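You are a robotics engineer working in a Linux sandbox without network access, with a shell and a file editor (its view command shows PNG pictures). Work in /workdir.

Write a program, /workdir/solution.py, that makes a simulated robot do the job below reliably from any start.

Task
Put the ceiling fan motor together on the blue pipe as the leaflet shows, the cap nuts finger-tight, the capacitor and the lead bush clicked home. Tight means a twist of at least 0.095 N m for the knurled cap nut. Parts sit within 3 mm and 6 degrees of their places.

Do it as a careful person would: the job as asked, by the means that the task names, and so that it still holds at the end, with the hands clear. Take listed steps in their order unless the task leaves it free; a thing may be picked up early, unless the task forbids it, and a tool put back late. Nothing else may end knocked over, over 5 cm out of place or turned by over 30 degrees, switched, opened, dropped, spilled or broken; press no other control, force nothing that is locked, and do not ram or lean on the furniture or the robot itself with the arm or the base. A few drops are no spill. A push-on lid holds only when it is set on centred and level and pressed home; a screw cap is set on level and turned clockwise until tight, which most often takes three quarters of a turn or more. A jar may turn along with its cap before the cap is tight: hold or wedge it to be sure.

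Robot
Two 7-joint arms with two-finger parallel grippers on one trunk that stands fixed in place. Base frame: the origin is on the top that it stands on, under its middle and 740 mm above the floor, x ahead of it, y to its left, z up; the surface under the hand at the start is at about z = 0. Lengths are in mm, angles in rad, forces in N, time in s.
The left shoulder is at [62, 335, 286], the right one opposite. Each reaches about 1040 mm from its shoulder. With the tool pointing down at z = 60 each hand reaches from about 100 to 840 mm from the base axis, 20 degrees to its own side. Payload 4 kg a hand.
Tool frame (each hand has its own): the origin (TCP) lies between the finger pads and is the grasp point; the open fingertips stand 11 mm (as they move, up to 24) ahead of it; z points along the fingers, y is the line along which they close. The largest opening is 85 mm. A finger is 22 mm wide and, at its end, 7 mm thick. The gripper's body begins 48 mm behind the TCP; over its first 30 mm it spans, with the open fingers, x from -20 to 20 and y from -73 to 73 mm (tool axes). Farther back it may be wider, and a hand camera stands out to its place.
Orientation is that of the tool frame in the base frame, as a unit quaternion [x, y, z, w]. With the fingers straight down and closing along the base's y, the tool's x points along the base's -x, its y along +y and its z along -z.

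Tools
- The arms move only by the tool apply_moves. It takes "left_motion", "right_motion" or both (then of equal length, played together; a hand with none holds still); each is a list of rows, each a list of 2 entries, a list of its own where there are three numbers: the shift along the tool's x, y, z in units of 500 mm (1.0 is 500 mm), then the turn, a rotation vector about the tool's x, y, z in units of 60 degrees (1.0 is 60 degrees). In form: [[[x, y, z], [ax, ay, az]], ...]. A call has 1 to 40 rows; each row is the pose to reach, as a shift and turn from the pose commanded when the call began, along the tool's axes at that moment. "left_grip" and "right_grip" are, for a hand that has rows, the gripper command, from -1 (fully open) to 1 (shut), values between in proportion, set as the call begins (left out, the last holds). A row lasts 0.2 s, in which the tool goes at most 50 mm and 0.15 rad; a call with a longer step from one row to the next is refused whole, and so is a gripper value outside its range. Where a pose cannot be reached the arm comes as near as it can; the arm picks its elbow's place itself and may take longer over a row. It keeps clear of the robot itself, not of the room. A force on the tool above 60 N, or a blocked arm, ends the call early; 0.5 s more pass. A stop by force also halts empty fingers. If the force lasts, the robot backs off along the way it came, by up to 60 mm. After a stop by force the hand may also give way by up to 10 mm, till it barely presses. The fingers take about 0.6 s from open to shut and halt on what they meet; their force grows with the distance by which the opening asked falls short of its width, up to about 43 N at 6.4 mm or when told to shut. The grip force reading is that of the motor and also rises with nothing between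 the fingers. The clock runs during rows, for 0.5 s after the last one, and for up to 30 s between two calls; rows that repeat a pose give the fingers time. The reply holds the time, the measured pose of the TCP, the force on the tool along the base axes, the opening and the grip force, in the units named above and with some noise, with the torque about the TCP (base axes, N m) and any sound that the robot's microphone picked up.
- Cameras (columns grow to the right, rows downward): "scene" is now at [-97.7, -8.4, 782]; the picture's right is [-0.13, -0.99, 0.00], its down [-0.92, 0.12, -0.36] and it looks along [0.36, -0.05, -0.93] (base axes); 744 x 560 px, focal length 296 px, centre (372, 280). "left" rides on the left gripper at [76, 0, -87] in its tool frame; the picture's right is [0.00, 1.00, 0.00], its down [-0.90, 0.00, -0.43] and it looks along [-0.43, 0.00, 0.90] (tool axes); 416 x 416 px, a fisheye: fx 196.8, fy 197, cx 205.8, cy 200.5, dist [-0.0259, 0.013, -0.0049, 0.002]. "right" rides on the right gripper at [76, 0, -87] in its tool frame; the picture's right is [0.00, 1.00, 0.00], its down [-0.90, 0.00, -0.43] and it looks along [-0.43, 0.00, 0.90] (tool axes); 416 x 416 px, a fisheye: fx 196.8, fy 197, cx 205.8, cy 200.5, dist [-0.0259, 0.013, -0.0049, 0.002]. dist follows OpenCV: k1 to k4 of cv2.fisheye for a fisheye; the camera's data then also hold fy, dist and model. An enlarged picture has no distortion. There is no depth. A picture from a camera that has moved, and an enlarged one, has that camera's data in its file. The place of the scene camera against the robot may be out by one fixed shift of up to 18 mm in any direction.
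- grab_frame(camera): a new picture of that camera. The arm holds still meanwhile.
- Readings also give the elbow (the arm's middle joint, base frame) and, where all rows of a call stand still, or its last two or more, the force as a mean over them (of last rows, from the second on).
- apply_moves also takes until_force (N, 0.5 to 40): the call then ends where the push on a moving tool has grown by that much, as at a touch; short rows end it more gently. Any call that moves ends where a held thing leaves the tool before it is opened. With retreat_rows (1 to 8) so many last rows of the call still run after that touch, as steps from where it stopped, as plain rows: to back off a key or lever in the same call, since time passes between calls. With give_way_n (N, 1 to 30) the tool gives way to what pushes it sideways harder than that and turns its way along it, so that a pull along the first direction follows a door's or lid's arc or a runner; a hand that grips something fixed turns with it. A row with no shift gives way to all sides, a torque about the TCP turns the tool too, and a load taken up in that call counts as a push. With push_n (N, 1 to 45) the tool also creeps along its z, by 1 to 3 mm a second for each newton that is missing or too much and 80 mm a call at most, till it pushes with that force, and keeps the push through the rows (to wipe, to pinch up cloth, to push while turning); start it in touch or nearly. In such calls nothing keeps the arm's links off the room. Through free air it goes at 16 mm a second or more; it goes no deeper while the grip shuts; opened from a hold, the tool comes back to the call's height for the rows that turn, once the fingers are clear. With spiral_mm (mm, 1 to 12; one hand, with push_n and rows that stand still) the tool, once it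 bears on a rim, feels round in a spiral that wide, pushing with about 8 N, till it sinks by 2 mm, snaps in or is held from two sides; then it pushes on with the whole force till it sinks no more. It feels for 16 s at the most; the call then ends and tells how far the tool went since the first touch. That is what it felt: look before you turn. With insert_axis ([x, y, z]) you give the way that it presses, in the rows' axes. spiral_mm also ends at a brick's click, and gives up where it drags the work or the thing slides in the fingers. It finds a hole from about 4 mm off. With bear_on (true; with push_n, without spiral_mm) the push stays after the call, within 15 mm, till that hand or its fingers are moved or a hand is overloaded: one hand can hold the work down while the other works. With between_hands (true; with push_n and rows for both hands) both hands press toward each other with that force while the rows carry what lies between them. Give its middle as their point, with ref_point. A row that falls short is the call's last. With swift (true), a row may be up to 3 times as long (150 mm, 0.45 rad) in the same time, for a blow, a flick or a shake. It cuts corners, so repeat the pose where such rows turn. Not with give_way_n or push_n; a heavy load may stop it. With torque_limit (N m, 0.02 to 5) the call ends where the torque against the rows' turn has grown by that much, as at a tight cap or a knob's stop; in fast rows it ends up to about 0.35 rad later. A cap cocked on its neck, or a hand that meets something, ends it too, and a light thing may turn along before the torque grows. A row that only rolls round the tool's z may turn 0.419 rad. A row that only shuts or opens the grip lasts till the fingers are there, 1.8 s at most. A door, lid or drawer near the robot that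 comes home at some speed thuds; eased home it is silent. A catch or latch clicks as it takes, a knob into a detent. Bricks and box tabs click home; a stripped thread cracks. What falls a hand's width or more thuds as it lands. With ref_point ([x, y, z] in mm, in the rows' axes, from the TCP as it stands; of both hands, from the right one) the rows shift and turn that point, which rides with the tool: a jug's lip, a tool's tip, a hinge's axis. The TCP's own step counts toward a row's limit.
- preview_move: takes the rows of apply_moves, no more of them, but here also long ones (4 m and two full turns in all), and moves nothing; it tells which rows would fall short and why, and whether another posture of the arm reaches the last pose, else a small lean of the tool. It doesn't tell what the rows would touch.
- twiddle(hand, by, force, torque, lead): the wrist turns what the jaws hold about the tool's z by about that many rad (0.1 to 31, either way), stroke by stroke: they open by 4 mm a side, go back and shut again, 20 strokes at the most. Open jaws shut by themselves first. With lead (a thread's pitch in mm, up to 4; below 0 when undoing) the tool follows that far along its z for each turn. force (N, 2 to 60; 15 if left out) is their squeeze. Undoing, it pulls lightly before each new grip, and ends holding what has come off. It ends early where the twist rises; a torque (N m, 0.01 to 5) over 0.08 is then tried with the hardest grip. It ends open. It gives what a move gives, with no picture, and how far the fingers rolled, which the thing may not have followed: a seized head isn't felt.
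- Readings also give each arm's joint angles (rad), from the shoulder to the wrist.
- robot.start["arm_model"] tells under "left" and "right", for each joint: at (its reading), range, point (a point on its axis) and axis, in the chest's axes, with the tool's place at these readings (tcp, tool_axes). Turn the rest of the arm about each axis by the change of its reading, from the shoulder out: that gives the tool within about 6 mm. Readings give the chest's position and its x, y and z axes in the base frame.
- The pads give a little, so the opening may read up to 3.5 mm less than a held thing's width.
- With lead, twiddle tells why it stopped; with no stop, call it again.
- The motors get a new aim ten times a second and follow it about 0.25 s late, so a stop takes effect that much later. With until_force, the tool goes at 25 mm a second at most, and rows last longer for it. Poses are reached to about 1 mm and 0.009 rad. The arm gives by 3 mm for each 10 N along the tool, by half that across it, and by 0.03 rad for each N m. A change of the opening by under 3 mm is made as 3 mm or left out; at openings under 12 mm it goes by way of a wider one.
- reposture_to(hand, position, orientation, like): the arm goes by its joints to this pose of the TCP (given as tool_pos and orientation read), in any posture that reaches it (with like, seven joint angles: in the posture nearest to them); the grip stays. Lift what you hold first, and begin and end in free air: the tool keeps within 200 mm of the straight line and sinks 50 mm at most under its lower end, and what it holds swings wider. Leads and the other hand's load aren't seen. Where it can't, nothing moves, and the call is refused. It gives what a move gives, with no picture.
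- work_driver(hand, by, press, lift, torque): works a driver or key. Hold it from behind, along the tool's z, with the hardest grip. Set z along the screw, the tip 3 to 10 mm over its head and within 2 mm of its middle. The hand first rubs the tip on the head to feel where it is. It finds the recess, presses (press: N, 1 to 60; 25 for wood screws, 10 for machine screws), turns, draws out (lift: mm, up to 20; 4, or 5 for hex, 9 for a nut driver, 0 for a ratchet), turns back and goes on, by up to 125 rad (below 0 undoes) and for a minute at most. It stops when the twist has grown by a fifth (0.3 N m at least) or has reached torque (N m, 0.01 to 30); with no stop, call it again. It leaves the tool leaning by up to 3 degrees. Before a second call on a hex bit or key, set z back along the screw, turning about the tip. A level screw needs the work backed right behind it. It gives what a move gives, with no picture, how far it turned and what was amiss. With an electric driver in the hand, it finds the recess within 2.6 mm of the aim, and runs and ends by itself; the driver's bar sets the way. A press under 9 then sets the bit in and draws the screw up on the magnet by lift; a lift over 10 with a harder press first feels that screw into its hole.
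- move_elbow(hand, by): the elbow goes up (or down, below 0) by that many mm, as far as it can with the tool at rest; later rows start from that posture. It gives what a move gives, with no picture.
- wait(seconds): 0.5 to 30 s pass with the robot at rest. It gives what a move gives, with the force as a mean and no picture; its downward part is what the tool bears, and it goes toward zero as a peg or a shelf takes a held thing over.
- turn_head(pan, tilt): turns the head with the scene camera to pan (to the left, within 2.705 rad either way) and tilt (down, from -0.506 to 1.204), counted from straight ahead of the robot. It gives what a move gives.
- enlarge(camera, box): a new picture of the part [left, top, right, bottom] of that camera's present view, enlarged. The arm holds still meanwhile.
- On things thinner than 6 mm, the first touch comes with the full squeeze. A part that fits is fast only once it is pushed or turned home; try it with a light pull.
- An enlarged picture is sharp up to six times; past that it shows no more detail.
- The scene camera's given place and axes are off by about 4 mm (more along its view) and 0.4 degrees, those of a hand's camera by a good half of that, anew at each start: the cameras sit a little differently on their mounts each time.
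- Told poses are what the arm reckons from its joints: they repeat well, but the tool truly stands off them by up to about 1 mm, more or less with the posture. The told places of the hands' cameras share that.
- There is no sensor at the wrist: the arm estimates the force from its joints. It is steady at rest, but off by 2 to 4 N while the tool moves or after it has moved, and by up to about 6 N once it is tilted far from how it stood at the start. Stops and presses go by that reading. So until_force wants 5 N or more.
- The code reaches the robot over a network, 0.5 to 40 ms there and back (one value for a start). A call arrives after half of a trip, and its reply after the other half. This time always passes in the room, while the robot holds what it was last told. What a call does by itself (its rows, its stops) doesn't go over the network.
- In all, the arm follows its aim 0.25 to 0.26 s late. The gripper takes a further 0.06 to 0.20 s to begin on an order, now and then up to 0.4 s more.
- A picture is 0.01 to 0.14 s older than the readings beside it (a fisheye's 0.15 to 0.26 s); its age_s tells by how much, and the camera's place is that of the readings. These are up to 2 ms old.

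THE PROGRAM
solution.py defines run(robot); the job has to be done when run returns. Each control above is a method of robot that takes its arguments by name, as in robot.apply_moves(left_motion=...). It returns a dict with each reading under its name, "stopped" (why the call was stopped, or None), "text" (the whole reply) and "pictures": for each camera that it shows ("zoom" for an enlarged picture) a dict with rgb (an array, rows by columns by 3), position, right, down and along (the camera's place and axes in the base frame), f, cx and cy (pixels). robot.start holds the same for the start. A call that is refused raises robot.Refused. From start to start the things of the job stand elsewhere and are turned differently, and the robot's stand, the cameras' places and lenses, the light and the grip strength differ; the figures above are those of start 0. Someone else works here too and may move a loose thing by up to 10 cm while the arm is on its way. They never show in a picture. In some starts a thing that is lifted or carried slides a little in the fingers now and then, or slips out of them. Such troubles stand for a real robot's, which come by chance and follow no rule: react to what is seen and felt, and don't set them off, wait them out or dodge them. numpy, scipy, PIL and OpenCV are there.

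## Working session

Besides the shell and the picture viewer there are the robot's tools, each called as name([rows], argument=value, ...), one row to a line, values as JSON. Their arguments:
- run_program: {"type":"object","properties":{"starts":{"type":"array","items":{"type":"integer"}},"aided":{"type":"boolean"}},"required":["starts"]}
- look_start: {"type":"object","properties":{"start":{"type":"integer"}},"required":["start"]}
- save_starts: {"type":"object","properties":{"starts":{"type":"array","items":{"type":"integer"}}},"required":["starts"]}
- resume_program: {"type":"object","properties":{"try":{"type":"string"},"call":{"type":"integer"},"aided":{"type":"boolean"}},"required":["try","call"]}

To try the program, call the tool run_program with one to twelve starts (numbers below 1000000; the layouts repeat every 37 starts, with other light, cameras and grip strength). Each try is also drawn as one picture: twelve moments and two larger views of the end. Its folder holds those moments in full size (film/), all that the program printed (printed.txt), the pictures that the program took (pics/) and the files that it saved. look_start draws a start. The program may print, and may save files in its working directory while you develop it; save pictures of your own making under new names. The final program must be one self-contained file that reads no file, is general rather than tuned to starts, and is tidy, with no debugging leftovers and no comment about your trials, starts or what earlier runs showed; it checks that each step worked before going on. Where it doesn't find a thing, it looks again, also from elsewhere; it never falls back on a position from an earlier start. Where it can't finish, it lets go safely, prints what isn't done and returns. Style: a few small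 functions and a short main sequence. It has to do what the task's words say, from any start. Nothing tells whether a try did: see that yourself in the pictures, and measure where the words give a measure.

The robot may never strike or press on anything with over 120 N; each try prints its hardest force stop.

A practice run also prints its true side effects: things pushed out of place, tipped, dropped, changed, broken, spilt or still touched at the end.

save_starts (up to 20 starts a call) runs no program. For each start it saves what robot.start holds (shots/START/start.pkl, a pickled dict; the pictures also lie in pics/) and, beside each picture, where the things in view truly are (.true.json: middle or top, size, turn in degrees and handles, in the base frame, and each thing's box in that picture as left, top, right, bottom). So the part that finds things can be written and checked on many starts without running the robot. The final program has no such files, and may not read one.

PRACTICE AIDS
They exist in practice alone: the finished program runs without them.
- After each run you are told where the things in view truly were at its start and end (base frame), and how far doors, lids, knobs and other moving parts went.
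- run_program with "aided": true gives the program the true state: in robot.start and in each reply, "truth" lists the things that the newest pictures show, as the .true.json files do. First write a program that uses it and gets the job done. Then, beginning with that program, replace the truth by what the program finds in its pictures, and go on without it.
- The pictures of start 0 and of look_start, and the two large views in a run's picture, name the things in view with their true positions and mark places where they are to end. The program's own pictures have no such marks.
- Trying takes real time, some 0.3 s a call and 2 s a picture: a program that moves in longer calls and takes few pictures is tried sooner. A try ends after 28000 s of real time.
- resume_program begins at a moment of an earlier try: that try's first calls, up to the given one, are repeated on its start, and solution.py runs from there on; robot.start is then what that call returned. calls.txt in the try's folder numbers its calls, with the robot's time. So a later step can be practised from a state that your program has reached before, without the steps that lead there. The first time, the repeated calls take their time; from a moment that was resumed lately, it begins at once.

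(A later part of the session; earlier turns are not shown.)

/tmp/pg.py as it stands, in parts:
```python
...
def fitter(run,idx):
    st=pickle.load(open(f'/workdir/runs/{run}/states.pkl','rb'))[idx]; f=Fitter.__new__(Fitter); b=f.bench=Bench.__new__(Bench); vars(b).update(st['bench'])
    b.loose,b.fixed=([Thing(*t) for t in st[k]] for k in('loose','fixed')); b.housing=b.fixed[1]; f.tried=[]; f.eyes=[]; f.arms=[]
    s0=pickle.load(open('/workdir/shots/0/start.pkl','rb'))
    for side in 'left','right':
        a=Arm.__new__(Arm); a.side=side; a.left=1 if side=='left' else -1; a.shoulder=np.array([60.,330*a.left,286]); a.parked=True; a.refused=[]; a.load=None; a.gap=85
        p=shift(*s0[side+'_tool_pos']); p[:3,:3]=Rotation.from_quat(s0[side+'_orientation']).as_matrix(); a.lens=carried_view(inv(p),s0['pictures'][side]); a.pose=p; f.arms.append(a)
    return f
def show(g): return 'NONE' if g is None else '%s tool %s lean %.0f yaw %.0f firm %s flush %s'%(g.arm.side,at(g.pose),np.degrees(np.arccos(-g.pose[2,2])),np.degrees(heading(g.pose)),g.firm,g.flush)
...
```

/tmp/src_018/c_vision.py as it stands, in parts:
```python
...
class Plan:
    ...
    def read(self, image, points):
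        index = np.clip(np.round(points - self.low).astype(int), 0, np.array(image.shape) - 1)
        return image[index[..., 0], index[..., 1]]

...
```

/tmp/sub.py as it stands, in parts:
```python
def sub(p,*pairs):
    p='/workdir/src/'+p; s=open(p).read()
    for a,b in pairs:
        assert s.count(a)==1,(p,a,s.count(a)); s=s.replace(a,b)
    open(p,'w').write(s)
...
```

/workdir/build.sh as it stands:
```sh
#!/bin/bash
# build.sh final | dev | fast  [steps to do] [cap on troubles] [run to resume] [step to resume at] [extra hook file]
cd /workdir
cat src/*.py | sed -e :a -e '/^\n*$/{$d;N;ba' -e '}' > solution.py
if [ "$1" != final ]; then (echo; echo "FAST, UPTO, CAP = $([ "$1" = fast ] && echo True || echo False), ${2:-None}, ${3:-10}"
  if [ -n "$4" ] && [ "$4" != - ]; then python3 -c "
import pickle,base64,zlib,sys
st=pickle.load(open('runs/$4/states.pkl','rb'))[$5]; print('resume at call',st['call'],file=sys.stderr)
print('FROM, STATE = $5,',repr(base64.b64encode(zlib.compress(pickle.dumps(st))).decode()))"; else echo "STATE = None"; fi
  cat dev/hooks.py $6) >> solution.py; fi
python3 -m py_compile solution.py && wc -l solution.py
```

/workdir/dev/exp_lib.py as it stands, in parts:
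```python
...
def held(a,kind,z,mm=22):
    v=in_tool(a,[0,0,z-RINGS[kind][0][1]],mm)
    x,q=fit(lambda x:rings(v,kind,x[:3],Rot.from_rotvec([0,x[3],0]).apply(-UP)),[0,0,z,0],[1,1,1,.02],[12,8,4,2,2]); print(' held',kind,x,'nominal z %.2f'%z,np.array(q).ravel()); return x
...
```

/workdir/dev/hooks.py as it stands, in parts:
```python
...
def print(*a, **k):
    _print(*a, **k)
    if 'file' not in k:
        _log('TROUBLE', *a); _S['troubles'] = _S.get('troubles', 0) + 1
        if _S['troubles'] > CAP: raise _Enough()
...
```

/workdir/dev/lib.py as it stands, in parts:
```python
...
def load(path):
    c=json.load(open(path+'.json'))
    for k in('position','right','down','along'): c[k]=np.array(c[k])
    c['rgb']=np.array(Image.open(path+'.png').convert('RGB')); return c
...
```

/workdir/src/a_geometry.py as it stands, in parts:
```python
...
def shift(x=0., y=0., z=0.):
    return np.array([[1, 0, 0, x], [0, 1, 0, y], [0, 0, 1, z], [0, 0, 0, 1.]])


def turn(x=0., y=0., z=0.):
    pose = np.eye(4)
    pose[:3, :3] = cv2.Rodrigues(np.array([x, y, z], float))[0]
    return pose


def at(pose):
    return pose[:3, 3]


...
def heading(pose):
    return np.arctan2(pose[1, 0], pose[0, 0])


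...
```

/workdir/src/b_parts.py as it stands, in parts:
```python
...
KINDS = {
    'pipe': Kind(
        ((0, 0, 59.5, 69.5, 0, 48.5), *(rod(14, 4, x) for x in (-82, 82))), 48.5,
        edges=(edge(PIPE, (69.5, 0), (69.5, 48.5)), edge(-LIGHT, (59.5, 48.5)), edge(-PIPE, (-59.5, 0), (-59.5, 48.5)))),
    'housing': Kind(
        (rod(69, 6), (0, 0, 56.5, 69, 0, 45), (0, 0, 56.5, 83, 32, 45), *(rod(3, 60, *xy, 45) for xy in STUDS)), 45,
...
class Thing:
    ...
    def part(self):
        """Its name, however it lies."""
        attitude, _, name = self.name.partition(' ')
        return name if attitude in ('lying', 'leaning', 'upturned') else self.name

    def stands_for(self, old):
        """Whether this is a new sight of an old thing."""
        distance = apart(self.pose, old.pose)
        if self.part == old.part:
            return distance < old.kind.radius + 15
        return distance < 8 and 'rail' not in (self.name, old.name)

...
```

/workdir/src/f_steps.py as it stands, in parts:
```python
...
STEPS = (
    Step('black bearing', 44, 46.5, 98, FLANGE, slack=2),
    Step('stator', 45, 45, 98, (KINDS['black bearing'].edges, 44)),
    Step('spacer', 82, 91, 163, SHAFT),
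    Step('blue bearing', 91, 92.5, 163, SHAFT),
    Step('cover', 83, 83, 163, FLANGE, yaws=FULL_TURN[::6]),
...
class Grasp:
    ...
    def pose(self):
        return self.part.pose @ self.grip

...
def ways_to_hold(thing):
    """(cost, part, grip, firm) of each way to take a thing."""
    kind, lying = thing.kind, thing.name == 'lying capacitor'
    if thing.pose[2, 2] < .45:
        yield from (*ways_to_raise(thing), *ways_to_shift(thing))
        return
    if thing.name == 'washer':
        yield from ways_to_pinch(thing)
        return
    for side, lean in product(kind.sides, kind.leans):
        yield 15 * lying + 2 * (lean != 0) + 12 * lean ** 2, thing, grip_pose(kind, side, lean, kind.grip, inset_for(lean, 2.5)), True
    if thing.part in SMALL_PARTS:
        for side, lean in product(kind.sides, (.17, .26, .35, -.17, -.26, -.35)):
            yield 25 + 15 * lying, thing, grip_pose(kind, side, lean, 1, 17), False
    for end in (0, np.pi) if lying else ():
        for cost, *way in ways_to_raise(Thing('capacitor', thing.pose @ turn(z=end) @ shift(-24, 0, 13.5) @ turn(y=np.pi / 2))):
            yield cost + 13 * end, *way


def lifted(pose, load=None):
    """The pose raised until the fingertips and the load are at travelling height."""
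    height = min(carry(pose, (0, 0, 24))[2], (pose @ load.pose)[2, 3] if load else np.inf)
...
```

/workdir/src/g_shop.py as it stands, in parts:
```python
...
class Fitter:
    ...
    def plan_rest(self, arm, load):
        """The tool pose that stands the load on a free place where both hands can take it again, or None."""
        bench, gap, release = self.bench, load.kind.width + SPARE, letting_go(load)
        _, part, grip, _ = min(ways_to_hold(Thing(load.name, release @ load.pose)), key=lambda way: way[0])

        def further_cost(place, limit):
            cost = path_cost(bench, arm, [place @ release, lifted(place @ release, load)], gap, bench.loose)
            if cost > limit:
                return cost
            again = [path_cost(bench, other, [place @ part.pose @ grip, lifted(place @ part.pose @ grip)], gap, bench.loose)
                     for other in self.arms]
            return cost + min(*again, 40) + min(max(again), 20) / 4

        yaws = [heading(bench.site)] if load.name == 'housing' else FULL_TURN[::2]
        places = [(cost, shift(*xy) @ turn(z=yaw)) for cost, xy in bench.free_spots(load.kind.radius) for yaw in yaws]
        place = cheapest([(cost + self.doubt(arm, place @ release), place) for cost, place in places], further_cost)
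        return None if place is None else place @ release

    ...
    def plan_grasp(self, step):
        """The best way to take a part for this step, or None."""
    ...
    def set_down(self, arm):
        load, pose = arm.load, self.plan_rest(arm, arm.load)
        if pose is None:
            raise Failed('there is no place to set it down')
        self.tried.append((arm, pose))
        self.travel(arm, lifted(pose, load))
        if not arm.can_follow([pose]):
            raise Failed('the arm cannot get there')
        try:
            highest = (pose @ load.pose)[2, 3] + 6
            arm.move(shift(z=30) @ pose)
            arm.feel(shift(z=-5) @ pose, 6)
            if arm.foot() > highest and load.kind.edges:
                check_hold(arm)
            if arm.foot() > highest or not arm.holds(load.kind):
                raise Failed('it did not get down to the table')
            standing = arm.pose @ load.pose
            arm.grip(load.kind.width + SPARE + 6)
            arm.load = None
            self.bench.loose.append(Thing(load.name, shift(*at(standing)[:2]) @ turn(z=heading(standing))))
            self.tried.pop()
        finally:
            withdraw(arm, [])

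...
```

```bash
cd /workdir; cat src/d_arm.py; grep -n TROUBLE runs/035_start78/log.txt
```

```text
# ---------------------------------------------------------------- an arm

UPPER_ARM, FOREARM, HAND = 420.8, 314.4, 309.5
LIMITS = np.array([3, 2.15, 3, 2.5, 3, 2, 3])
OPEN = 85.


def fingertip(gap):
    """How far the fingertips stand ahead of the TCP."""
    return np.sqrt(56 ** 2 - (gap / 2 - 6.2) ** 2) - 31.8


def hand_balls(poses, gap):
    """Balls (x, y, z, radius) that fill the hand and its camera at each of these poses."""
    half, tip = gap / 2, fingertip(gap)
    finger = (7.3, 3.5, 4, 3.7), (7.3, 3.5, 12, 3.7), (5, 7, 23, 7), (5, 8, 35, 7), (5, 16, 44, 8), (5, 23.5, 53, 8)
    side = [(way * x, half + y, tip - z, radius) for x, y, z, radius in finger for way in (-1, 1)]
    side += [(0, 56 + .12 * gap, -76, 14), (0, 25, -68, 20), (58, 30, -152, 27)]
    middle = [(0, 0, -68, 20), (0, 0, -115, 40), (-35, 0, -102, 22), (45, 0, -110, 25), (81, 0, -99, 22),
              (58, 0, -152, 27), (0, 0, -170, 46), (0, 0, -240, 46), (0, 0, -HAND, 50)]
    balls = np.vstack([side, np.array(side) * (1, -1, 1, 1), middle])
    return np.vstack([np.column_stack([carry(pose, balls[:, :3]), balls[:, 3]]) for pose in poses])


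def wrist_of(pose):
    return at(pose) - HAND * pose[:3, 2]


class Arm:
    def __init__(self, robot, side):
        self.robot, self.side, self.left = robot, side, 1 if side == 'left' else -1
        self.shoulder = np.array([60., 330. * self.left, 286.])
        self.heard_snap = False
        self.call('wait', seconds=.5)
        self.lens = carried_view(inv(self.pose), robot.grab_frame(camera=side)['pictures'][side])
        self.lens_error = np.zeros(6)
        self.load = None    # the thing in the fingers, with its pose in the tool frame
        self.parked = False
        self.refused = []   # places of the wrist to which no way was found

    def call(self, control, **arguments):
        """Returns why the control was stopped, if it was."""
        try:
            self.reply = getattr(self.robot, control)(**arguments)
        except self.robot.Refused as refusal:
            raise NoWay(f'{control} was refused: {refusal}')
        self.gap = self.reply[f'{self.side}_finger_gap']
        self.pose = shift(*self.reply[f'{self.side}_tool_pos'])
        self.pose[:3, :3] = Rotation.from_quat(self.reply[f'{self.side}_orientation']).as_matrix()
        self.heard_snap |= 'snap' in self.reply['text'].partition('heard:')[2]
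        return self.reply['stopped']

    def joints_for(self, pose):
        """Joint angles that reach the pose with the elbow up, or None."""
        wrist = wrist_of(pose) - self.shoulder
        reach, swing = length(wrist), np.arctan2(wrist[1], wrist[0])
        if not 250 < reach < 730:
            return None
        shoulder = np.arccos(wrist[2] / reach) - np.arccos((UPPER_ARM ** 2 + reach ** 2 - FOREARM ** 2) / (2 * UPPER_ARM * reach))
        elbow = np.arccos((reach ** 2 - UPPER_ARM ** 2 - FOREARM ** 2) / (2 * UPPER_ARM * FOREARM))
        hand = (turn(z=swing) @ turn(y=shoulder + elbow)).T @ pose @ turn(z=np.pi)
        way = 1 if hand[0, 2] >= -.5 * abs(hand[1, 2]) else -1
        return np.array([swing, shoulder, 0, elbow, np.arctan2(way * hand[1, 2], way * hand[0, 2]),
                         way * np.arccos(np.clip(hand[2, 2], -1, 1)), np.arctan2(way * hand[2, 1], -way * hand[2, 0])])

    def pose_for(self, joints):
        swing, shoulder, _, elbow, twist, bend, roll = joints
        wrist = shift(*self.shoulder) @ turn(z=swing) @ turn(y=shoulder) @ shift(z=UPPER_ARM) @ turn(y=elbow) @ shift(z=FOREARM)
        return wrist @ turn(z=twist) @ turn(y=bend) @ turn(z=roll - np.pi) @ shift(z=HAND)

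    def swung(self, pose, share):
        """The pose swung round the shoulder, from straight ahead (share 0) to where it is (share 1)."""
        x, y, _ = wrist_of(pose) - self.shoulder
        return shift(*self.shoulder) @ turn(z=(share - 1) * np.arctan2(y, x)) @ shift(*-self.shoulder) @ pose

    def jump(self, pose):
        """Goes to the pose by the joints, and back again if it meets something."""
        signs = (-1, 1, 1, 1, 1, 1, 1) if self.left > 0 else (1, 1, -1, 1, -1, 1, -1)
        joints, start = self.joints_for(pose), self.pose
        if joints is None:
            raise Failed('the arm cannot get there')
        self.parked = False
        stopped = self.reposture(pose, like=(joints * signs).tolist())
        if stopped and 'left the tool' not in stopped:
            self.reposture(start)
        if stopped:
            raise Failed(stopped)

    def reposture(self, pose, **like):
        return self.call('reposture_to', hand=self.side, position=at(pose).tolist(),
                         orientation=Rotation.from_matrix(pose[:3, :3]).as_quat().tolist(), **like)

    def rows(self, poses):
        changes = [inv(self.pose) @ pose for pose in poses]
        return {f'{self.side}_motion': [[(at(c) / 500).tolist(), (spin(c) * 3 / np.pi).tolist()] for c in changes]}

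    def line(self, goal, step):
        change = inv(self.pose) @ goal
        count = min(int(max(length(at(change)) / step, length(spin(change)) / .14)) + 1, 39)
        return [self.pose @ shift(*at(change) * t) @ turn(*spin(change) * t) for t in np.arange(1, count + 1) / count]

    def glide(self, goal):
        return self.call('apply_moves', **self.rows(self.line(goal, 20 if self.load else 30) + [goal]))

    def move(self, goal):
        """Goes to the pose in a straight line through free air."""
        stopped = self.glide(goal)
        if stopped or not alike(self.pose, goal, 6, .06):
            raise Failed(stopped or 'the arm fell short')

    def feel(self, goal, force=7., step=2.):
        """Goes slowly towards the pose until it meets this force."""
        self.call('apply_moves', until_force=force, **self.rows(self.line(goal, step)))

    def spiral(self):
        """Feels round for the way down."""
        self.call('apply_moves', push_n=10, spiral_mm=4, insert_axis=(-self.pose[2, :3]).tolist(), **self.rows([self.pose]))

    def can_follow(self, poses):
        return 'fall short' not in self.robot.preview_move(**self.rows(poses))['text']

    def grip(self, gap):
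        if abs(gap - self.gap) > 3:
            self.call('apply_moves', **{f'{self.side}_grip': 1 - 2 * gap / OPEN}, **self.rows([self.pose]))

    def holds(self, kind):
        return kind.width - 3.6 < self.gap < kind.width + 2.5

    def lost_load(self):
        """Whether the load has left the fingers; if so it is forgotten."""
        self.call('wait', seconds=1)
        if not self.holds(self.load.kind):
            self.load = None
        return not self.load

    def foot(self):
        """How high the foot of the load is."""
        return (self.pose @ self.load.pose)[2, 3]

    def camera(self, pose):
        return carried_view(pose, self.lens)

    def look(self, points):
        """An enlarged picture of these points from the hand's camera."""
        pixels = project(self.camera(self.pose), points)
        middle = np.clip((pixels.max(0) + pixels.min(0)) / 2, 35, 381)
        half = max(35, np.ptp(pixels, axis=0).max() / 2 + 12)
        box = np.clip([*(middle - half), *(middle + half)], 0, 416)
        return corrected(self.robot.enlarge(camera=self.side, box=box.tolist())['pictures']['zoom'], self.lens_error)

    def look_at(self, pose, edges):
        return self.look(outline(self.camera(self.pose), pose, edges)[0])


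171: 120    232 TROUBLE spacer: it slipped out
465: 316    539 TROUBLE washer: it did not go down into its place
691: 482   1288 TROUBLE nut: it slipped out
736: 513   1336 TROUBLE nut: the fingers did not get it
770: 535   1389 TROUBLE nut: the fingers did not get it
801: 554   1422 TROUBLE nut: the fingers did not get it
835: 576   1468 TROUBLE nut: the fingers did not get it
866: 595   1522 TROUBLE nut: the fingers did not get it
```

```bash
cd /workdir; sed -n 315,352p src/g_shop.py; grep -n "def locate" -A32 src/c_vision.py; grep -n "def tumbled" -A45 src/c_vision.py; grep -n "lying\|leaning \|upturned" src/*.py | cut -c1-150
```

```text
    def vantage(self, points, favourite):
        """Takes a hand, this one if it can, to a new place from which most of the points are seen."""
        choice = viewpoint(self.bench, self.arms, points, self.eyes, favourite)
        if not choice:
            raise Failed('there is no place to look from')
        arm, pose = choice
        self.eyes.append(arm.camera(pose)['position'])
        self.travel(arm, pose)
        arm.grip(OPEN)
        return arm

    def look_into(self, points, favourite=None):
        """Takes in what lies round the first of these points."""
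        xy = points[0, :2]
        try:
            view = self.vantage(points, favourite).look(raised(xy + ring(125), points[0, 2] / 2))
        except Failed as trouble:
            return print(f'looking: {trouble}')
        self.bench.update(Plan([view], xy - 190, xy + 190))
        self.bench.mark_seen(view['position'], xy)

    def search(self, names):
        """Looks into the places that no camera has seen, until parts of all these names are known."""
        for _ in range(12):
            if self.bench.lacks(names) and len(self.bench.unseen):
                places = self.bench.hiding_place()
                self.bench.unseen = self.bench.unseen[length(self.bench.unseen - places[0]) > 20]
                self.look_into(raised(places, 5))

    def study(self, thing):
        """Finds what a plan does not show: how a big or a fallen part leans, and where it has its studs or holes."""
        kind, fallen = thing.kind, thing.name in self.bench.upset - {'capacitor', 'stator'}
        count = 3 if fallen else {'cover': 1, 'housing': 2, 'leaning stator': 2}.get(thing.name, 0)
        top, views = carry(thing.pose, kind.height * UP), []
        for _ in range(count):
            arm = self.vantage(round_about(top, 10), self.at_work()) if views else self.at_work()
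            views.append(arm.look(np.vstack([round_about(at(thing.pose), 1.3 * kind.radius + 10), round_about(top, kind.radius)])))
311:def locate(view, part):
312-    """The pose of a part in a close view, which may show it a few millimetres off, or None."""
313-    tilt, stator = .02 * (part.pose[2, 2] < .999), part.name == 'stator'
314-    spread = {'stator': (1, 1, 1, .015, .015, 0), 'housing': (1, 1, 1, .01, .01, 0)}.get(part.name, (2, 2, .1, tilt, tilt, .03))
315-    pose, quality = sought(view, part.pose, part.kind.edges, spread, 0 if stator else 4.5, .85)
316-    if quality < (.55 if stator else .3) or (part.name == 'capacitor' and tilt and not shows_dark_end(view, pose)):
317-        return None
318-    return pose
319-
320-
321-def shows_dark_end(view, pose):
322-    shades = colours_at(view, project(view, carry(pose, raised(disc(8), 48))[None]))
323-    return np.median(shades[..., 1]) < np.log(np.median(view['rgb'][..., 1]) + 4) - .5
324-
325-
209:def tumbled(views, thing):
210-    """The pose of a part that may lean or lie on its side near its supposed place.
211-
212-    Two level guesses and eight others are each improved by random steps that get ever smaller."""
213-    kind, random, count = thing.kind, np.random.default_rng(0), 100
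214-    middle, radius, tall = shift(z=kind.height / 2), kind.solids[0][3], kind.height > kind.radius
215-    leans = np.vstack([np.zeros((2, 2)), ring(np.pi / 2 if tall else .5, count=8)])
216-    poses = np.array([thing.pose @ middle @ turn(*lean) for lean in leans])
217-    for scale in np.geomspace(1, .03, 16):
218-        poses, (shifts, turns) = np.repeat(poses, count, 0), random.normal(0, scale, (2, count * len(leans), 3))
219-        shifts[::count] = turns[::count] = turns[:None if tall else 2 * count, :2] = 0
220-        poses[:, :3, :3] = Rotation.from_rotvec(.3 * turns).as_matrix() @ poses[:, :3, :3]
221-        poses[:, :3, 3] += shifts * (kind.radius / 4 + 2)
222-        feet = poses @ inv(middle)
223-        scores = clearness(views, feet, kind.edges, max(.3, scale * radius / 5))
224-        scores[feet[:, 2, 3] - radius * length(poses[:, :2, 2]) < -4] = -1
225-        best = np.argmax(scores.reshape(-1, count), 1) + np.arange(0, len(poses), count)
226-        poses, scores = poses[best], scores[best]
227-    best = np.argmax(scores * np.where(leans.any(1), 1, 1.1 if tall else 1.22))
228-    pose = poses[best] @ inv(middle)
229-    if best < 2 and abs(pose[2, 3] - thing.pose[2, 3]) < 3.5:
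230-        return shift(*at(pose)[:2], thing.pose[2, 3]) @ turn(z=heading(pose if len(kind.yaws) > 1 else thing.pose))
231-    return pose
232-
233-
234-POINTS = 60
235-
236-
237-def outline(view, pose, edges):
238-    """Points of these edges as the view sees them, with their tangents and contrasts."""
239-    out = raised(ring(1, count=POINTS), 0) @ pose[:3, :3].T
240-    along, points = np.cross(pose[:3, 2], out), []
241-    for _, profile, middle in edges:
242-        radius, height = profile.T
243-        stack = carry(pose, middle) + abs(radius)[:, None, None] * out + height[:, None, None] * pose[:3, 2]
244-        across = np.cross(along, view['position'] - stack.mean(0))
245-        points.append(stack[np.argmax((stack * across).sum(-1) * np.sign(radius[0]), 0), np.arange(POINTS)])
246-    return np.vstack(points), np.tile(along, (len(edges), 1)), np.repeat([e[0] for e in edges], POINTS, 0)
247-
248-
249-def find_edges(view, pose, edges, reach):
250-    """Where the picture shows each outline point, within reach mm: pixels, normals, found or not.
251-
252-    The normals are scaled to the error that is expected: a pixel or 0.2 mm."""
253-    points, tangents, contrasts = outline(view, pose, edges)
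254-    pixels, scale = project(view, points), view['f'] / length(points.mean(0) - view['position'])
src/b_parts.py:67:    'leaning stator': Kind(
src/b_parts.py:83:    'lying capacitor': Kind(
src/b_parts.py:119:KINDS['upturned clip'] = replace(KINDS['clip'], marks=(), grip=1, sides=(0,), leans=(1.13, 1.))
src/b_parts.py:120:KINDS['upturned bush'] = replace(KINDS['bush'], marks=(), grip=1, leans=(1.13, 1.),
src/b_parts.py:140:        return name if attitude in ('lying', 'leaning', 'upturned') else self.name
src/e_bench.py:73:            self.find_on_things(plan, name.replace('stator', 'leaning stator'), level)
src/e_bench.py:96:        if thing.name == 'lying capacitor':
src/f_steps.py:52:    part: Thing        # as it will be held: a lying capacitor may be taken as one that is to stand
src/f_steps.py:72:        return Thing(self.part.name.replace('leaning ', ''), inv(self.grip))
src/f_steps.py:82:    """The inset with which the edge of leaning fingertips rises at most this much from their corner to the axis."""
src/f_steps.py:119:    kind, lying = thing.kind, thing.name == 'lying capacitor'
src/f_steps.py:127:        yield 15 * lying + 2 * (lean != 0) + 12 * lean ** 2, thing, grip_pose(kind, side, lean, kind.grip, inset_for(lean, 2.5)), T
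src/f_steps.py:130:            yield 25 + 15 * lying, thing, grip_pose(kind, side, lean, 1, 17), False
src/f_steps.py:131:    for end in (0, np.pi) if lying else ():
src/f_steps.py:157:    pose, lean = inv(load.pose), {'upturned clip': -1.05, 'upturned bush': -.44}.get(load.name, 0)
src/g_shop.py:348:        count = 3 if fallen else {'cover': 1, 'housing': 2, 'leaning stator': 2}.get(thing.name, 0)
src/g_shop.py:356:                thing.name = 'upturned ' + thing.name
src/g_shop.py:362:        if thing.name == 'leaning stator':
```

```bash
cd /workdir; /tmp/L 035_start78 470 625 190 | grep -v "repos\|fit locate" | head -130; grep -a "true\|end" runs/035_start78/printed.txt | head
```

```text
471 . apply r {'right_grip': -1.0} [ 344.9 -130.3  215.1] F [-1.  -1.1 -1.7] gap 85.1  
472 sight right nut [327.8 -101.1 0.0 | tilt 0.0 yaw 0.0] tool [327.8 -101.1 27.7 | tilt 0.0 yaw 120.0]
473 . apply r  [ 328.7 -100.7  217.6] F [ 1.1 -3.4 -0.3] gap 85.1  
475 . apply r {'right_grip': 0.4} [ 327.7 -101.   217.7] F [ 0.9 -2.8 -0.7] gap 25.2  
476 . apply r  [ 328.4 -100.6   87.8] F [ 1.2 -1.3 -1. ] gap 25.2  
478 . apply r  [ 327.4 -101.4   77.2] F [ 0.9 -0.3  0.5] gap 25.2  
479 . apply r {'until_force': 8} [ 327.6 -101.1   27.7] F [ 0.2 -1.7  1.1] gap 25.2  
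480 . apply r {'right_grip': 1.0} [ 327.5 -101.1   27.6] F [ 0.3 -1.7  1.1] gap 13.7  
481 . apply r  [ 327.8 -101.1   88.2] F [ 1.6 -1.3 -0.8] gap 13.7  
482 . apply r  [ 327.2 -100.7  217.6] F [ 0.5 -0.6 -1.6] gap 0.0 stopped in row 8 (right hand): the held thing left the tool HEARD thud
482 TROUBLE nut: it slipped out
483 . wait  
483 survey
493 look_into [ 387.7 -115.3   18. ] left
496 . apply l {'left_grip': -1.0} [370.5 -86.5 214.5] F [-1.5  0.1 -0.3] gap 85.1  
502 tumbled nut [388.3 -114.6 0.0 | tilt 0.0 yaw 0.0] -> [387.4 -108.0 4.5 | tilt 90.0 yaw 11.4] axis [ 19.8 -98.    0. ] -1.0 not listed
502 sight left nut [387.4 -108.0 4.5 | tilt 90.0 yaw 11.4] tool [388.9 -115.3 25.2 | tilt 0.0 yaw -48.6]
505 . apply l {'left_grip': 0.4} [ 389.  -115.3  213.8] F [-0.6  1.   0.3] gap 25.5  
506 . apply l  [ 388.9 -115.5   85. ] F [-0.4 -0.8  1.2] gap 25.5  
508 . apply l  [ 388.  -115.8   76. ] F [-1.3  0.7  1.2] gap 25.5  
509 . apply l {'until_force': 8} [ 387.2 -115.6   24.5] F [-1.1  0.6  1.5] gap 25.5  
510 . apply l {'left_grip': 1.0} [ 387.7 -114.9   24.7] F [-0.4  0.2  1.2] gap 16.8  
511 . apply l {'left_grip': 0.4} [ 387.7 -114.9   24.6] F [-0.7  0.4  0.9] gap 25.5  
512 . apply l  [ 389.  -115.8   85.5] F [0.5 1.  0.4] gap 25.5  
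513 . apply l  [ 388.8 -116.6  214.1] F [-1.5 -0.3 -0.4] gap 25.5  
513 TROUBLE nut: the fingers did not get it
513 look_into [ 386.5 -107.8   22.5] right
518 . apply r {'right_grip': -1.0} [387.1 -74.  214.7] F [ 0.2 -0.1 -0.4] gap 85.1  
524 tumbled nut [386.5 -115.1 0.0 | tilt 0.0 yaw 0.0] -> [386.2 -108.9 5.8 | tilt 90.0 yaw 3.5] axis [  6.1 -99.8   0. ] -1.0 not listed
524 sight right nut [386.2 -108.9 5.8 | tilt 90.0 yaw 3.5] tool [386.6 -116.4 26.5 | tilt 0.0 yaw -41.5]
527 . apply r {'right_grip': 0.4} [ 387.1 -116.4  213.8] F [-0.7 -1.7 -0.7] gap 25.5  
528 . apply r  [ 386.6 -116.6   86.5] F [ 0.2 -0.9  0.4] gap 25.5  
530 . apply r  [ 386.7 -115.6   76.1] F [ 0.  -1.2  2.3] gap 25.5  
531 . apply r {'until_force': 8} [ 386.4 -116.3   27.1] F [ 1.6 -1.1  0.6] gap 25.5  
532 . apply r {'right_grip': 1.0} [ 386.3 -116.3   27.2] F [ 1.4 -1.2  0.1] gap 17.1  
533 . apply r {'right_grip': 0.4} [ 386.3 -116.3   27.1] F [ 1.5 -1.2  0.1] gap 26.0  
534 . apply r  [ 386.5 -116.4   86.6] F [ 0.4 -0.8 -2.2] gap 26.0  
535 . apply r  [ 387.3 -116.1  214.1] F [-0.1 -0.4 -0.8] gap 26.0  
535 TROUBLE nut: the fingers did not get it
535 look_into [ 386.1 -108.4   23.8] right
537 . apply r {'right_grip': -1.0} [290.3  56.8 215.1] F [ 0.5 -2.7 -0.3] gap 85.1  
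543 tumbled nut [384.8 -115.7 0.0 | tilt 0.0 yaw 0.0] -> [384.3 -109.8 5.9 | tilt 90.0 yaw 6.0] axis [ 10.4 -99.5   0. ] -1.0 not listed
543 sight right nut [384.3 -109.8 5.9 | tilt 90.0 yaw 6.0] tool [381.9 -114.7 28.1 | tilt 9.7 yaw 141.0]
546 . apply r {'right_grip': 0.4} [ 374.3 -108.7  213.4] F [ 0.6 -1.  -1.5] gap 25.2  
547 . apply r  [ 374.2 -108.2   87.4] F [ 0.7 -1.5 -0.9] gap 25.2  
549 . apply r  [ 375.3 -110.1   77.1] F [ 0.1 -1.9  0. ] gap 25.2  
550 . apply r {'until_force': 8} [ 381.9 -115.3   28.2] F [-0.7 -2.1  0.1] gap 25.2  
551 . apply r {'right_grip': 1.0} [ 381.8 -115.3   28.1] F [-1.2 -2.1  0. ] gap 17.1  
552 . apply r {'right_grip': 0.4} [ 381.8 -115.3   28. ] F [-1.2 -2.   0. ] gap 26.0  
553 . apply r  [ 373.7 -108.3   87.2] F [ 1.3 -2.4 -0.4] gap 26.0  
554 . apply r  [ 373.5 -107.9  214.5] F [ 0.4 -1.8 -0.6] gap 26.0  
554 TROUBLE nut: the fingers did not get it
554 look_into [ 384.2 -110.2   23.9] left
559 . apply l {'left_grip': -1.0} [478.7  54.9 215.6] F [ 1.2  1.4 -0.6] gap 85.1  
565 tumbled nut [384.5 -117.0 0.0 | tilt 0.0 yaw 0.0] -> [383.4 -111.7 4.9 | tilt 90.0 yaw 7.5] axis [ 13.  -99.1   0. ] -1.0 not listed
565 sight left nut [383.4 -111.7 4.9 | tilt 90.0 yaw 7.5] tool [381.2 -116.7 27.1 | tilt 9.7 yaw 142.5]
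568 . apply l {'left_grip': 0.4} [ 373.7 -110.6  213.6] F [-1.6  0.   0.7] gap 25.2  
569 . apply l  [ 372.7 -109.8   85.9] F [-0.6 -0.1  0.3] gap 25.2  
571 . apply l  [ 373.3 -112.4   76.7] F [ 0.4 -0.1 -0.1] gap 25.2  
572 . apply l {'until_force': 8} [ 381.9 -116.8   26.8] F [-1.   1.8  0.4] gap 25.2  
573 . apply l {'left_grip': 1.0} [ 381.9 -116.8   26.9] F [-1.   1.6  0.8] gap 17.1  
574 . apply l {'left_grip': 0.4} [ 381.9 -116.8   26.9] F [-0.8  1.7  0.5] gap 26.0  
575 . apply l  [ 372.1 -110.9   86.2] F [0.4 0.9 0.9] gap 26.0  
576 . apply l  [ 372.8 -110.4  214.2] F [0.1 0.7 0.9] gap 26.0  
576 TROUBLE nut: the fingers did not get it
576 look_into [ 383.1 -112.2   22.9] left
578 . apply l {'left_grip': -1.0} [383.8 -78.5 214.7] F [-0.4  0.4 -0.2] gap 85.1  
584 tumbled nut [383.1 -118.5 0.0 | tilt 0.0 yaw 0.0] -> [382.9 -112.3 5.7 | tilt 90.0 yaw 4.2] axis [  7.3 -99.7   0. ] -1.0 not listed
584 sight left nut [382.9 -112.3 5.7 | tilt 90.0 yaw 4.2] tool [379.4 -119.0 27.9 | tilt 9.7 yaw -10.8]
587 . apply l {'left_grip': 0.4} [ 369.2 -117.   213.1] F [-0.4  0.7  0.9] gap 25.5  
588 . apply l  [ 369.3 -116.6   87.5] F [-1.5  1.2 -0.5] gap 25.5  
590 . apply l  [ 372.3 -118.2   76.9] F [-1.4  0.2 -0.4] gap 25.5  
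591 . apply l {'until_force': 8} [ 380.7 -118.8   27.6] F [ 0.3  0.9 -0.2] gap 25.5  
592 . apply l {'left_grip': 1.0} [ 380.7 -118.7   27.5] F [ 0.6  0.6 -0.8] gap 17.1  
593 . apply l {'left_grip': 0.4} [ 380.7 -118.7   28.6] F [ 0.8  0.2 -0.5] gap 26.0  
594 . apply l  [ 369.7 -117.2   86.6] F [ 1.1  1.3 -1.5] gap 26.0  
595 . apply l  [ 369.7 -117.3  214. ] F [0.5 0.  0.3] gap 26.0  
595 TROUBLE nut: the fingers did not get it
595 look_into [ 384.2 -111.9   23.7] right
600 . apply r {'right_grip': -1.0} [ 384.6 -302.5  215.3] F [-1.5  0.5 -0.9] gap 84.8  
607 tumbled nut [383.0 -119.0 0.0 | tilt 0.0 yaw 0.0] -> [383.0 -111.3 4.9 | tilt 90.0 yaw 6.3] axis [ 11.  -99.4   0. ] -1.0 not listed
607 sight right nut [383.0 -111.3 4.9 | tilt 90.0 yaw 6.3] tool [383.3 -114.7 27.2 | tilt 9.7 yaw -83.7]
610 . apply r {'right_grip': 0.4} [ 382.3 -104.6  213.6] F [ 1.7 -0.6 -0.6] gap 25.2  
611 . apply r  [ 381.2 -104.6   86.2] F [ 0.4 -1.9 -0.6] gap 25.2  
613 . apply r  [ 382.5 -106.5   76.7] F [ 0.4 -2.3  1.1] gap 25.2  
614 . apply r {'until_force': 8} [ 383.2 -115.4   26.7] F [ 0.6 -1.7  0.3] gap 25.2  
615 . apply r {'right_grip': 1.0} [ 383.3 -114.9   27. ] F [ 0.1 -2.7 -0.1] gap 12.9  
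616 . apply r  [ 382.  -104.8   86.8] F [ 1.6 -1.5 -0.9] gap 12.9  
617 . apply r  [ 382.1 -104.9  213.6] F [ 0.4 -1.1 -0.3] gap 12.9  
617 set_down right
620 . apply r  [328.  247.5  60.8] F [-0.7 -1.4 -0.2] gap 12.9  
621 . apply r {'until_force': 6} [327.6 248.6  27.7] F [ 0.9 -2.4  3.6] gap 12.9  
622 . apply r {'right_grip': 0.26} [327.4 248.5  25.5] F [ 1.  -1.9 -0.6] gap 31.9  
623 . apply r  [327.3 248.4 214.2] F [ 0.6 -0.8 -0.2] gap 31.9  
623 look_into [321.1 252.3  18. ] right
625 . apply r {'right_grip': -1.0} [291.4 268.2 215.2] F [ 2.2 -2.   0.3] gap 85.1  
```

```bash
cd /workdir; cat /tmp/sub.py; python3 - <<'E'
import json,glob
for f in glob.glob('/workdir/shots/1/pics/*scene*.true.json')[:1]:
    d=json.load(open(f))
    for t in (d if isinstance(d,list) else d.get('things',d)):
        if 'capac' in str(t) or 'leaf' in str(t): print(t)
E
cat > /tmp/e1.py <<'E'
exec(open('/tmp/sub.py').read())
sub('b_parts.py',
 ("KINDS['upturned clip'] =", "KINDS['endwise capacitor'] = replace(KINDS['lying capacitor'], marks=(), width=48, sides=(np.pi / 2, -np.pi / 2))\nKINDS['upturned clip'] ="),
 ('''"""Its name, however it lies."""''','''"""Its name, however it lies or is held."""'''),
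 ("('lying', 'leaning', 'upturned')","('lying', 'leaning', 'upturned', 'endwise')"),
 ("    def stands_for(self, old):", '''    def let_go(self, pose):
        """What a load is once it lies at this pose."""
        return Thing(self.name.replace('endwise', 'lying'), pose)

    def stands_for(self, old):'''))
sub('f_steps.py',
 ("""            yield cost + 13 * end, *way
""","""            yield cost + 13 * end, *way
    if lying:
        for cost, *way in ways_to_hold(Thing('endwise capacitor', thing.pose)):
            yield cost + 70, *way
"""))
sub('g_shop.py',
 ("ways_to_hold(Thing(load.name, release @ load.pose))","ways_to_hold(load.let_go(release @ load.pose))"),
 ("self.bench.loose.append(Thing(load.name, shift(*at(standing)[:2]) @ turn(z=heading(standing))))","self.bench.loose.append(load.let_go(shift(*at(standing)[:2]) @ turn(z=heading(standing))))"))
E
python3 /tmp/e1.py; diff -r src /tmp/src_035; ./build.sh dev; cat dev/lib.py | head -20
cat > /tmp/u2.py <<'E'
exec(open('/tmp/pg.py').read().split("if __name__")[0])
f=fitter('035_start38',14); b=f.bench
cap=[t for t in b.loose if 'capac' in t.name][0]
def trial(pose):
    cap.pose=pose; f.tried=[]
    t=time.time(); g=f.plan_grasp(STEPS[14]); rest=g and f.plan_rest(g.arm,g.load)
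    print(at(pose),np.degrees(heading(pose)).round(),g and g.part.name,show(g),g and g.gap,'|',None if rest is None else (at(rest@g.load.pose),(rest@g.load.pose)[:3,2]),'%.1fs'%(time.time()-t))
for xy in (547,-118),(547.5,-120),(548.8,-118.4),(547.4,-116.3),(542,-119):
  for h in -17,163: trial(shift(*xy)@turn(z=np.radians(h)))
print('along the front')
for y in -200,-100,0,100,200:
  for h,x in (90,-30),(60,-40),(45,-43),(0,-41): trial(b.leaflet@shift(x,y)@turn(z=np.radians(h)))
print('free'); trial(shift(526,-96)@turn(z=np.radians(-110)))
E
OMP_NUM_THREADS=1 timeout 250 python3 /tmp/u2.py
```

```text
def sub(p,*pairs):
    p='/workdir/src/'+p; s=open(p).read()
    for a,b in pairs:
        assert s.count(a)==1,(p,a,s.count(a)); s=s.replace(a,b)
    open(p,'w').write(s)
def cut(p,a,b):
    s=open('/workdir/src/'+p).read(); i=s.index(a); return s[i:s.index(b,i)]
{'name': 'capacitor clip', 'centre': [153.0, -120.0, 8.0], 'size': [59.0, 32.0, 16.0], 'yaw': 15.0, 'tilt': 0, 'foot_top_z': [0.0, 16.0], 'box': [448, 376, 466, 407]}
{'name': 'white running capacitor', 'centre': [526.0, -98.0, 14.0], 'size': [27.0, 27.0, 48.0], 'yaw': -22.0, 'tilt': 90, 'foot_top_z': [0.0, 27.0], 'box': [450, 236, 472, 253]}
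diff -r src/b_parts.py /tmp/src_035/b_parts.py
119d118
< KINDS['endwise capacitor'] = replace(KINDS['lying capacitor'], marks=(), width=48, sides=(np.pi / 2, -np.pi / 2))
139c138
<         """Its name, however it lies or is held."""
---
>         """Its name, however it lies."""
141,145c140
<         return name if attitude in ('lying', 'leaning', 'upturned', 'endwise') else self.name
< 
<     def let_go(self, pose):
<         """What a load is once it lies at this pose."""
<         return Thing(self.name.replace('endwise', 'lying'), pose)
---
>         return name if attitude in ('lying', 'leaning', 'upturned') else self.name
diff -r src/f_steps.py /tmp/src_035/f_steps.py
134,136d133
<     if lying:
<         for cost, *way in ways_to_hold(Thing('endwise capacitor', thing.pose)):
<             yield cost + 70, *way
diff -r src/g_shop.py /tmp/src_035/g_shop.py
380c380
<         _, part, grip, _ = min(ways_to_hold(load.let_go(release @ load.pose)), key=lambda way: way[0])
---
>         _, part, grip, _ = min(ways_to_hold(Thing(load.name, release @ load.pose)), key=lambda way: way[0])
497c497
<             self.bench.loose.append(load.let_go(shift(*at(standing)[:2]) @ turn(z=heading(standing))))
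---
>             self.bench.loose.append(Thing(load.name, shift(*at(standing)[:2]) @ turn(z=heading(standing))))
1901 solution.py
import glob, pickle, json, sys, time
import numpy as np
from PIL import Image, ImageDraw
for _f in sorted(glob.glob('/workdir/src/*.py')): exec(compile(open(_f).read(),_f,'exec'))
np.set_printoptions(precision=2,suppress=True,linewidth=220)
def load(path):
    c=json.load(open(path+'.json'))
    for k in('position','right','down','along'): c[k]=np.array(c[k])
    c['rgb']=np.array(Image.open(path+'.png').convert('RGB')); return c
def overlay(view,items,size=416,text=''):
    k=size/view['rgb'].shape[1]; im=Image.fromarray((255*(view['rgb']/255)**.7).astype(np.uint8)).resize((size,int(view['rgb'].shape[0]*k)),Image.LANCZOS); d=ImageDraw.Draw(im)
    for pose,edges in items:
        for u,v in project(view,outline(view,pose,edges)[0])*k: d.ellipse([u-1,v-1,u+.5,v+.5],fill=(0,255,255))
    d.text((2,2),text,fill=(255,255,0)); return im
def sheet(ims,cols,out='/tmp/m.png'):
    w,h=max(i.width for i in ims),max(i.height for i in ims); M=Image.new('RGB',(w*cols,h*((len(ims)+cols-1)//cols)))
    for k,i in enumerate(ims): M.paste(i,(k%cols*w,k//cols*h))
    M.save(out)
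NAMES={'black-sealed bearing':'black bearing','blue-sealed bearing':'blue bearing','rewound fan stator':'stator','brass spacer':'spacer','brown top cover':'cover','red fibre washer':'washer','knurled cap nut':'nut','capacitor clip':'clip','white running capacitor':'lying capacitor','black lead bush':'bush','studded rotor housing':'housing'}
import os
[ 547. -118.    0.] -17.0 lying capacitor left tool [ 536.67 -114.84   28.86] lean 43 yaw -17 firm True flush False 39.0 | (array([477.66, 301.28,   0.  ]), array([ 0., -0.,  1.])) 1.8s
[ 547. -118.    0.] 163.0 capacitor left tool [ 537.01 -114.94   28.43] lean 35 yaw 163 firm True flush False 39.0 | (array([302.66, -23.72,   0.  ]), array([ 0., -0.,  1.])) 1.4s
[ 547.5 -120.     0. ] -17.0 lying capacitor left tool [ 537.17 -116.84   28.86] lean 43 yaw -17 firm True flush False 39.0 | (array([477.66, 301.28,   0.  ]), array([ 0., -0.,  1.])) 2.2s
[ 547.5 -120.     0. ] 163.0 capacitor left tool [ 537.51 -116.94   28.43] lean 35 yaw 163 firm True flush False 39.0 | (array([302.66, -23.72,   0.  ]), array([ 0., -0.,  1.])) 2.1s
[ 548.8 -118.4    0. ] -17.0 lying capacitor left tool [ 538.47 -115.24   28.86] lean 43 yaw -17 firm True flush False 39.0 | (array([477.66, 301.28,   0.  ]), array([ 0., -0.,  1.])) 2.2s
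[ 548.8 -118.4    0. ] 163.0 lying capacitor left tool [ 538.47 -115.24   28.86] lean 43 yaw -17 firm True flush False 39.0 | (array([252.66, -48.72,   0.  ]), array([-0., -0.,  1.])) 2.9s
[ 547.4 -116.3    0. ] -17.0 lying capacitor left tool [ 533.25 -111.97   27.06] lean 20 yaw -17 firm False flush False 33.0 | (array([277.66, -48.72,   0.  ]), array([-0.,  0.,  1.])) 4.0s
[ 547.4 -116.3    0. ] 163.0 capacitor left tool [ 537.41 -113.24   28.43] lean 35 yaw 163 firm True flush False 39.0 | (array([302.66, -23.72,   0.  ]), array([ 0., -0.,  1.])) 1.6s
[ 542. -119.    0.] -17.0 lying capacitor left tool [ 538.16 -117.83   29.24] lean 10 yaw -17 firm True flush False 39.0 | (array([252.66, -23.72,   0.  ]), array([-0.,  0.,  1.])) 4.1s
[ 542. -119.    0.] 163.0 capacitor left tool [ 534.57 -116.73   29.98] lean 25 yaw 163 firm True flush False 39.0 | (array([ 352.66, -173.72,    0.  ]), array([ 0., -0.,  1.])) 1.4s
along the front
[540.03 -85.01   0.  ] 88.0 endwise capacitor left tool [536.43 -84.86  26.85] lean 10 yaw 178 firm True flush False 60.0 | (array([252.66, -23.72,   0.  ]), array([0., 0., 1.])) 4.8s
[530.04 -84.61   0.  ] 58.0 lying capacitor right tool [527.55 -88.54  30.06] lean 20 yaw 58 firm True flush False 39.0 | (array([252.66, -23.72,   0.  ]), array([ 0., -0.,  1.])) 2.8s
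[527.04 -84.49   0.  ] 43.0 lying capacitor right tool [524.09 -87.21  29.24] lean 10 yaw 43 firm True flush False 39.0 | (array([252.66, -23.72,   0.  ]), array([-0.,  0.,  1.])) 2.7s
[529.04 -84.57   0.  ] -2.0 lying capacitor left tool [529.04 -84.57  27.72] lean 0 yaw 178 firm True flush False 39.0 | (array([252.66, -23.72,   0.  ]), array([0., 0., 1.])) 4.0s
[544.01  14.91   0.  ] 88.0 endwise capacitor right tool [544.01  14.91  25.3 ] lean 0 yaw 178 firm True flush False 60.0 | (array([252.66, -23.72,   0.  ]), array([0., 0., 1.])) 3.1s
[534.01  15.31   0.  ] 58.0 lying capacitor left tool [530.48   9.72  30.05] lean 30 yaw -122 firm True flush False 39.0 | (array([277.66, -98.72,   0.  ]), array([-0., -0.,  1.])) 2.5s
[531.02  15.43   0.  ] 43.0 lying capacitor right tool [528.07  12.71  29.24] lean 10 yaw 43 firm True flush False 39.0 | (array([252.66, -23.72,   0.  ]), array([-0.,  0.,  1.])) 2.7s
[533.01  15.35   0.  ] -2.0 lying capacitor left tool [529.    15.51  29.24] lean 10 yaw -2 firm True flush False 39.0 | (array([252.66, -23.72,   0.  ]), array([-0.,  0.,  1.])) 2.9s
[547.98 114.83   0.  ] 88.0 endwise capacitor left tool [547.98 114.83  25.3 ] lean 0 yaw 178 firm True flush False 60.0 | (array([252.66, -23.72,   0.  ]), array([0., 0., 1.])) 3.0s
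[537.99 115.23   0.  ] 58.0 lying capacitor right tool [535.85 111.84  29.24] lean 10 yaw 58 firm True flush False 39.0 | (array([252.66, -23.72,   0.  ]), array([-0.,  0.,  1.])) 2.4s
[534.99 115.35   0.  ] 43.0 lying capacitor right tool [532.05 112.63  29.24] lean 10 yaw 43 firm True flush False 39.0 | (array([252.66, -23.72,   0.  ]), array([-0.,  0.,  1.])) 2.6s
[536.99 115.27   0.  ] -2.0 lying capacitor left tool [536.99 115.27  27.72] lean 0 yaw 178 firm True flush False 39.0 | (array([252.66, -23.72,   0.  ]), array([0., 0., 1.])) 3.1s
[551.96 214.75   0.  ] 88.0 endwise capacitor left tool [548.15 214.91  27.78] lean 20 yaw -2 firm True flush False 60.0 | (array([277.66, -73.72,   0.  ]), array([-0., -0.,  1.])) 2.7s
[541.97 215.15   0.  ] 58.0 lying capacitor right tool [538.44 209.57  30.05] lean 30 yaw 58 firm True flush False 39.0 | (array([252.66, -23.72,   0.  ]), array([0., 0., 1.])) 2.0s
[538.97 215.27   0.  ] 43.0 lying capacitor left tool [536.02 212.55  29.24] lean 10 yaw 43 firm True flush False 39.0 | (array([252.66, -23.72,   0.  ]), array([-0.,  0.,  1.])) 3.0s
[540.97 215.19   0.  ] -2.0 lying capacitor left tool [536.96 215.35  29.24] lean 10 yaw -2 firm True flush False 39.0 | (array([252.66, -23.72,   0.  ]), array([-0.,  0.,  1.])) 3.0s
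[555.94 314.68   0.  ] 88.0 endwise capacitor left tool [552.13 314.83  27.78] lean 20 yaw -2 firm True flush False 60.0 | (array([277.66, -73.72,   0.  ]), array([-0., -0.,  1.])) 2.5s
[545.95 315.07   0.  ] 58.0 lying capacitor right tool [542.42 309.49  30.05] lean 30 yaw 58 firm True flush False 39.0 | (array([252.66, -23.72,   0.  ]), array([0., 0., 1.])) 2.0s
[542.95 315.19   0.  ] 43.0 lying capacitor left tool [540.   312.47  29.24] lean 10 yaw 43 firm True flush False 39.0 | (array([252.66, -23.72,   0.  ]), array([-0.,  0.,  1.])) 2.7s
[544.95 315.11   0.  ] -2.0 lying capacitor left tool [540.94 315.27  29.24] lean 10 yaw -2 firm True flush False 39.0 | (array([252.66, -23.72,   0.  ]), array([-0.,  0.,  1.])) 2.6s
free
[526. -96.   0.] -110.0 capacitor right tool [ 523.34 -103.31   29.98] lean 25 yaw -110 firm True flush False 39.0 | (array([302.66, -98.72,   0.  ]), array([ 0., -0.,  1.])) 1.1s
```

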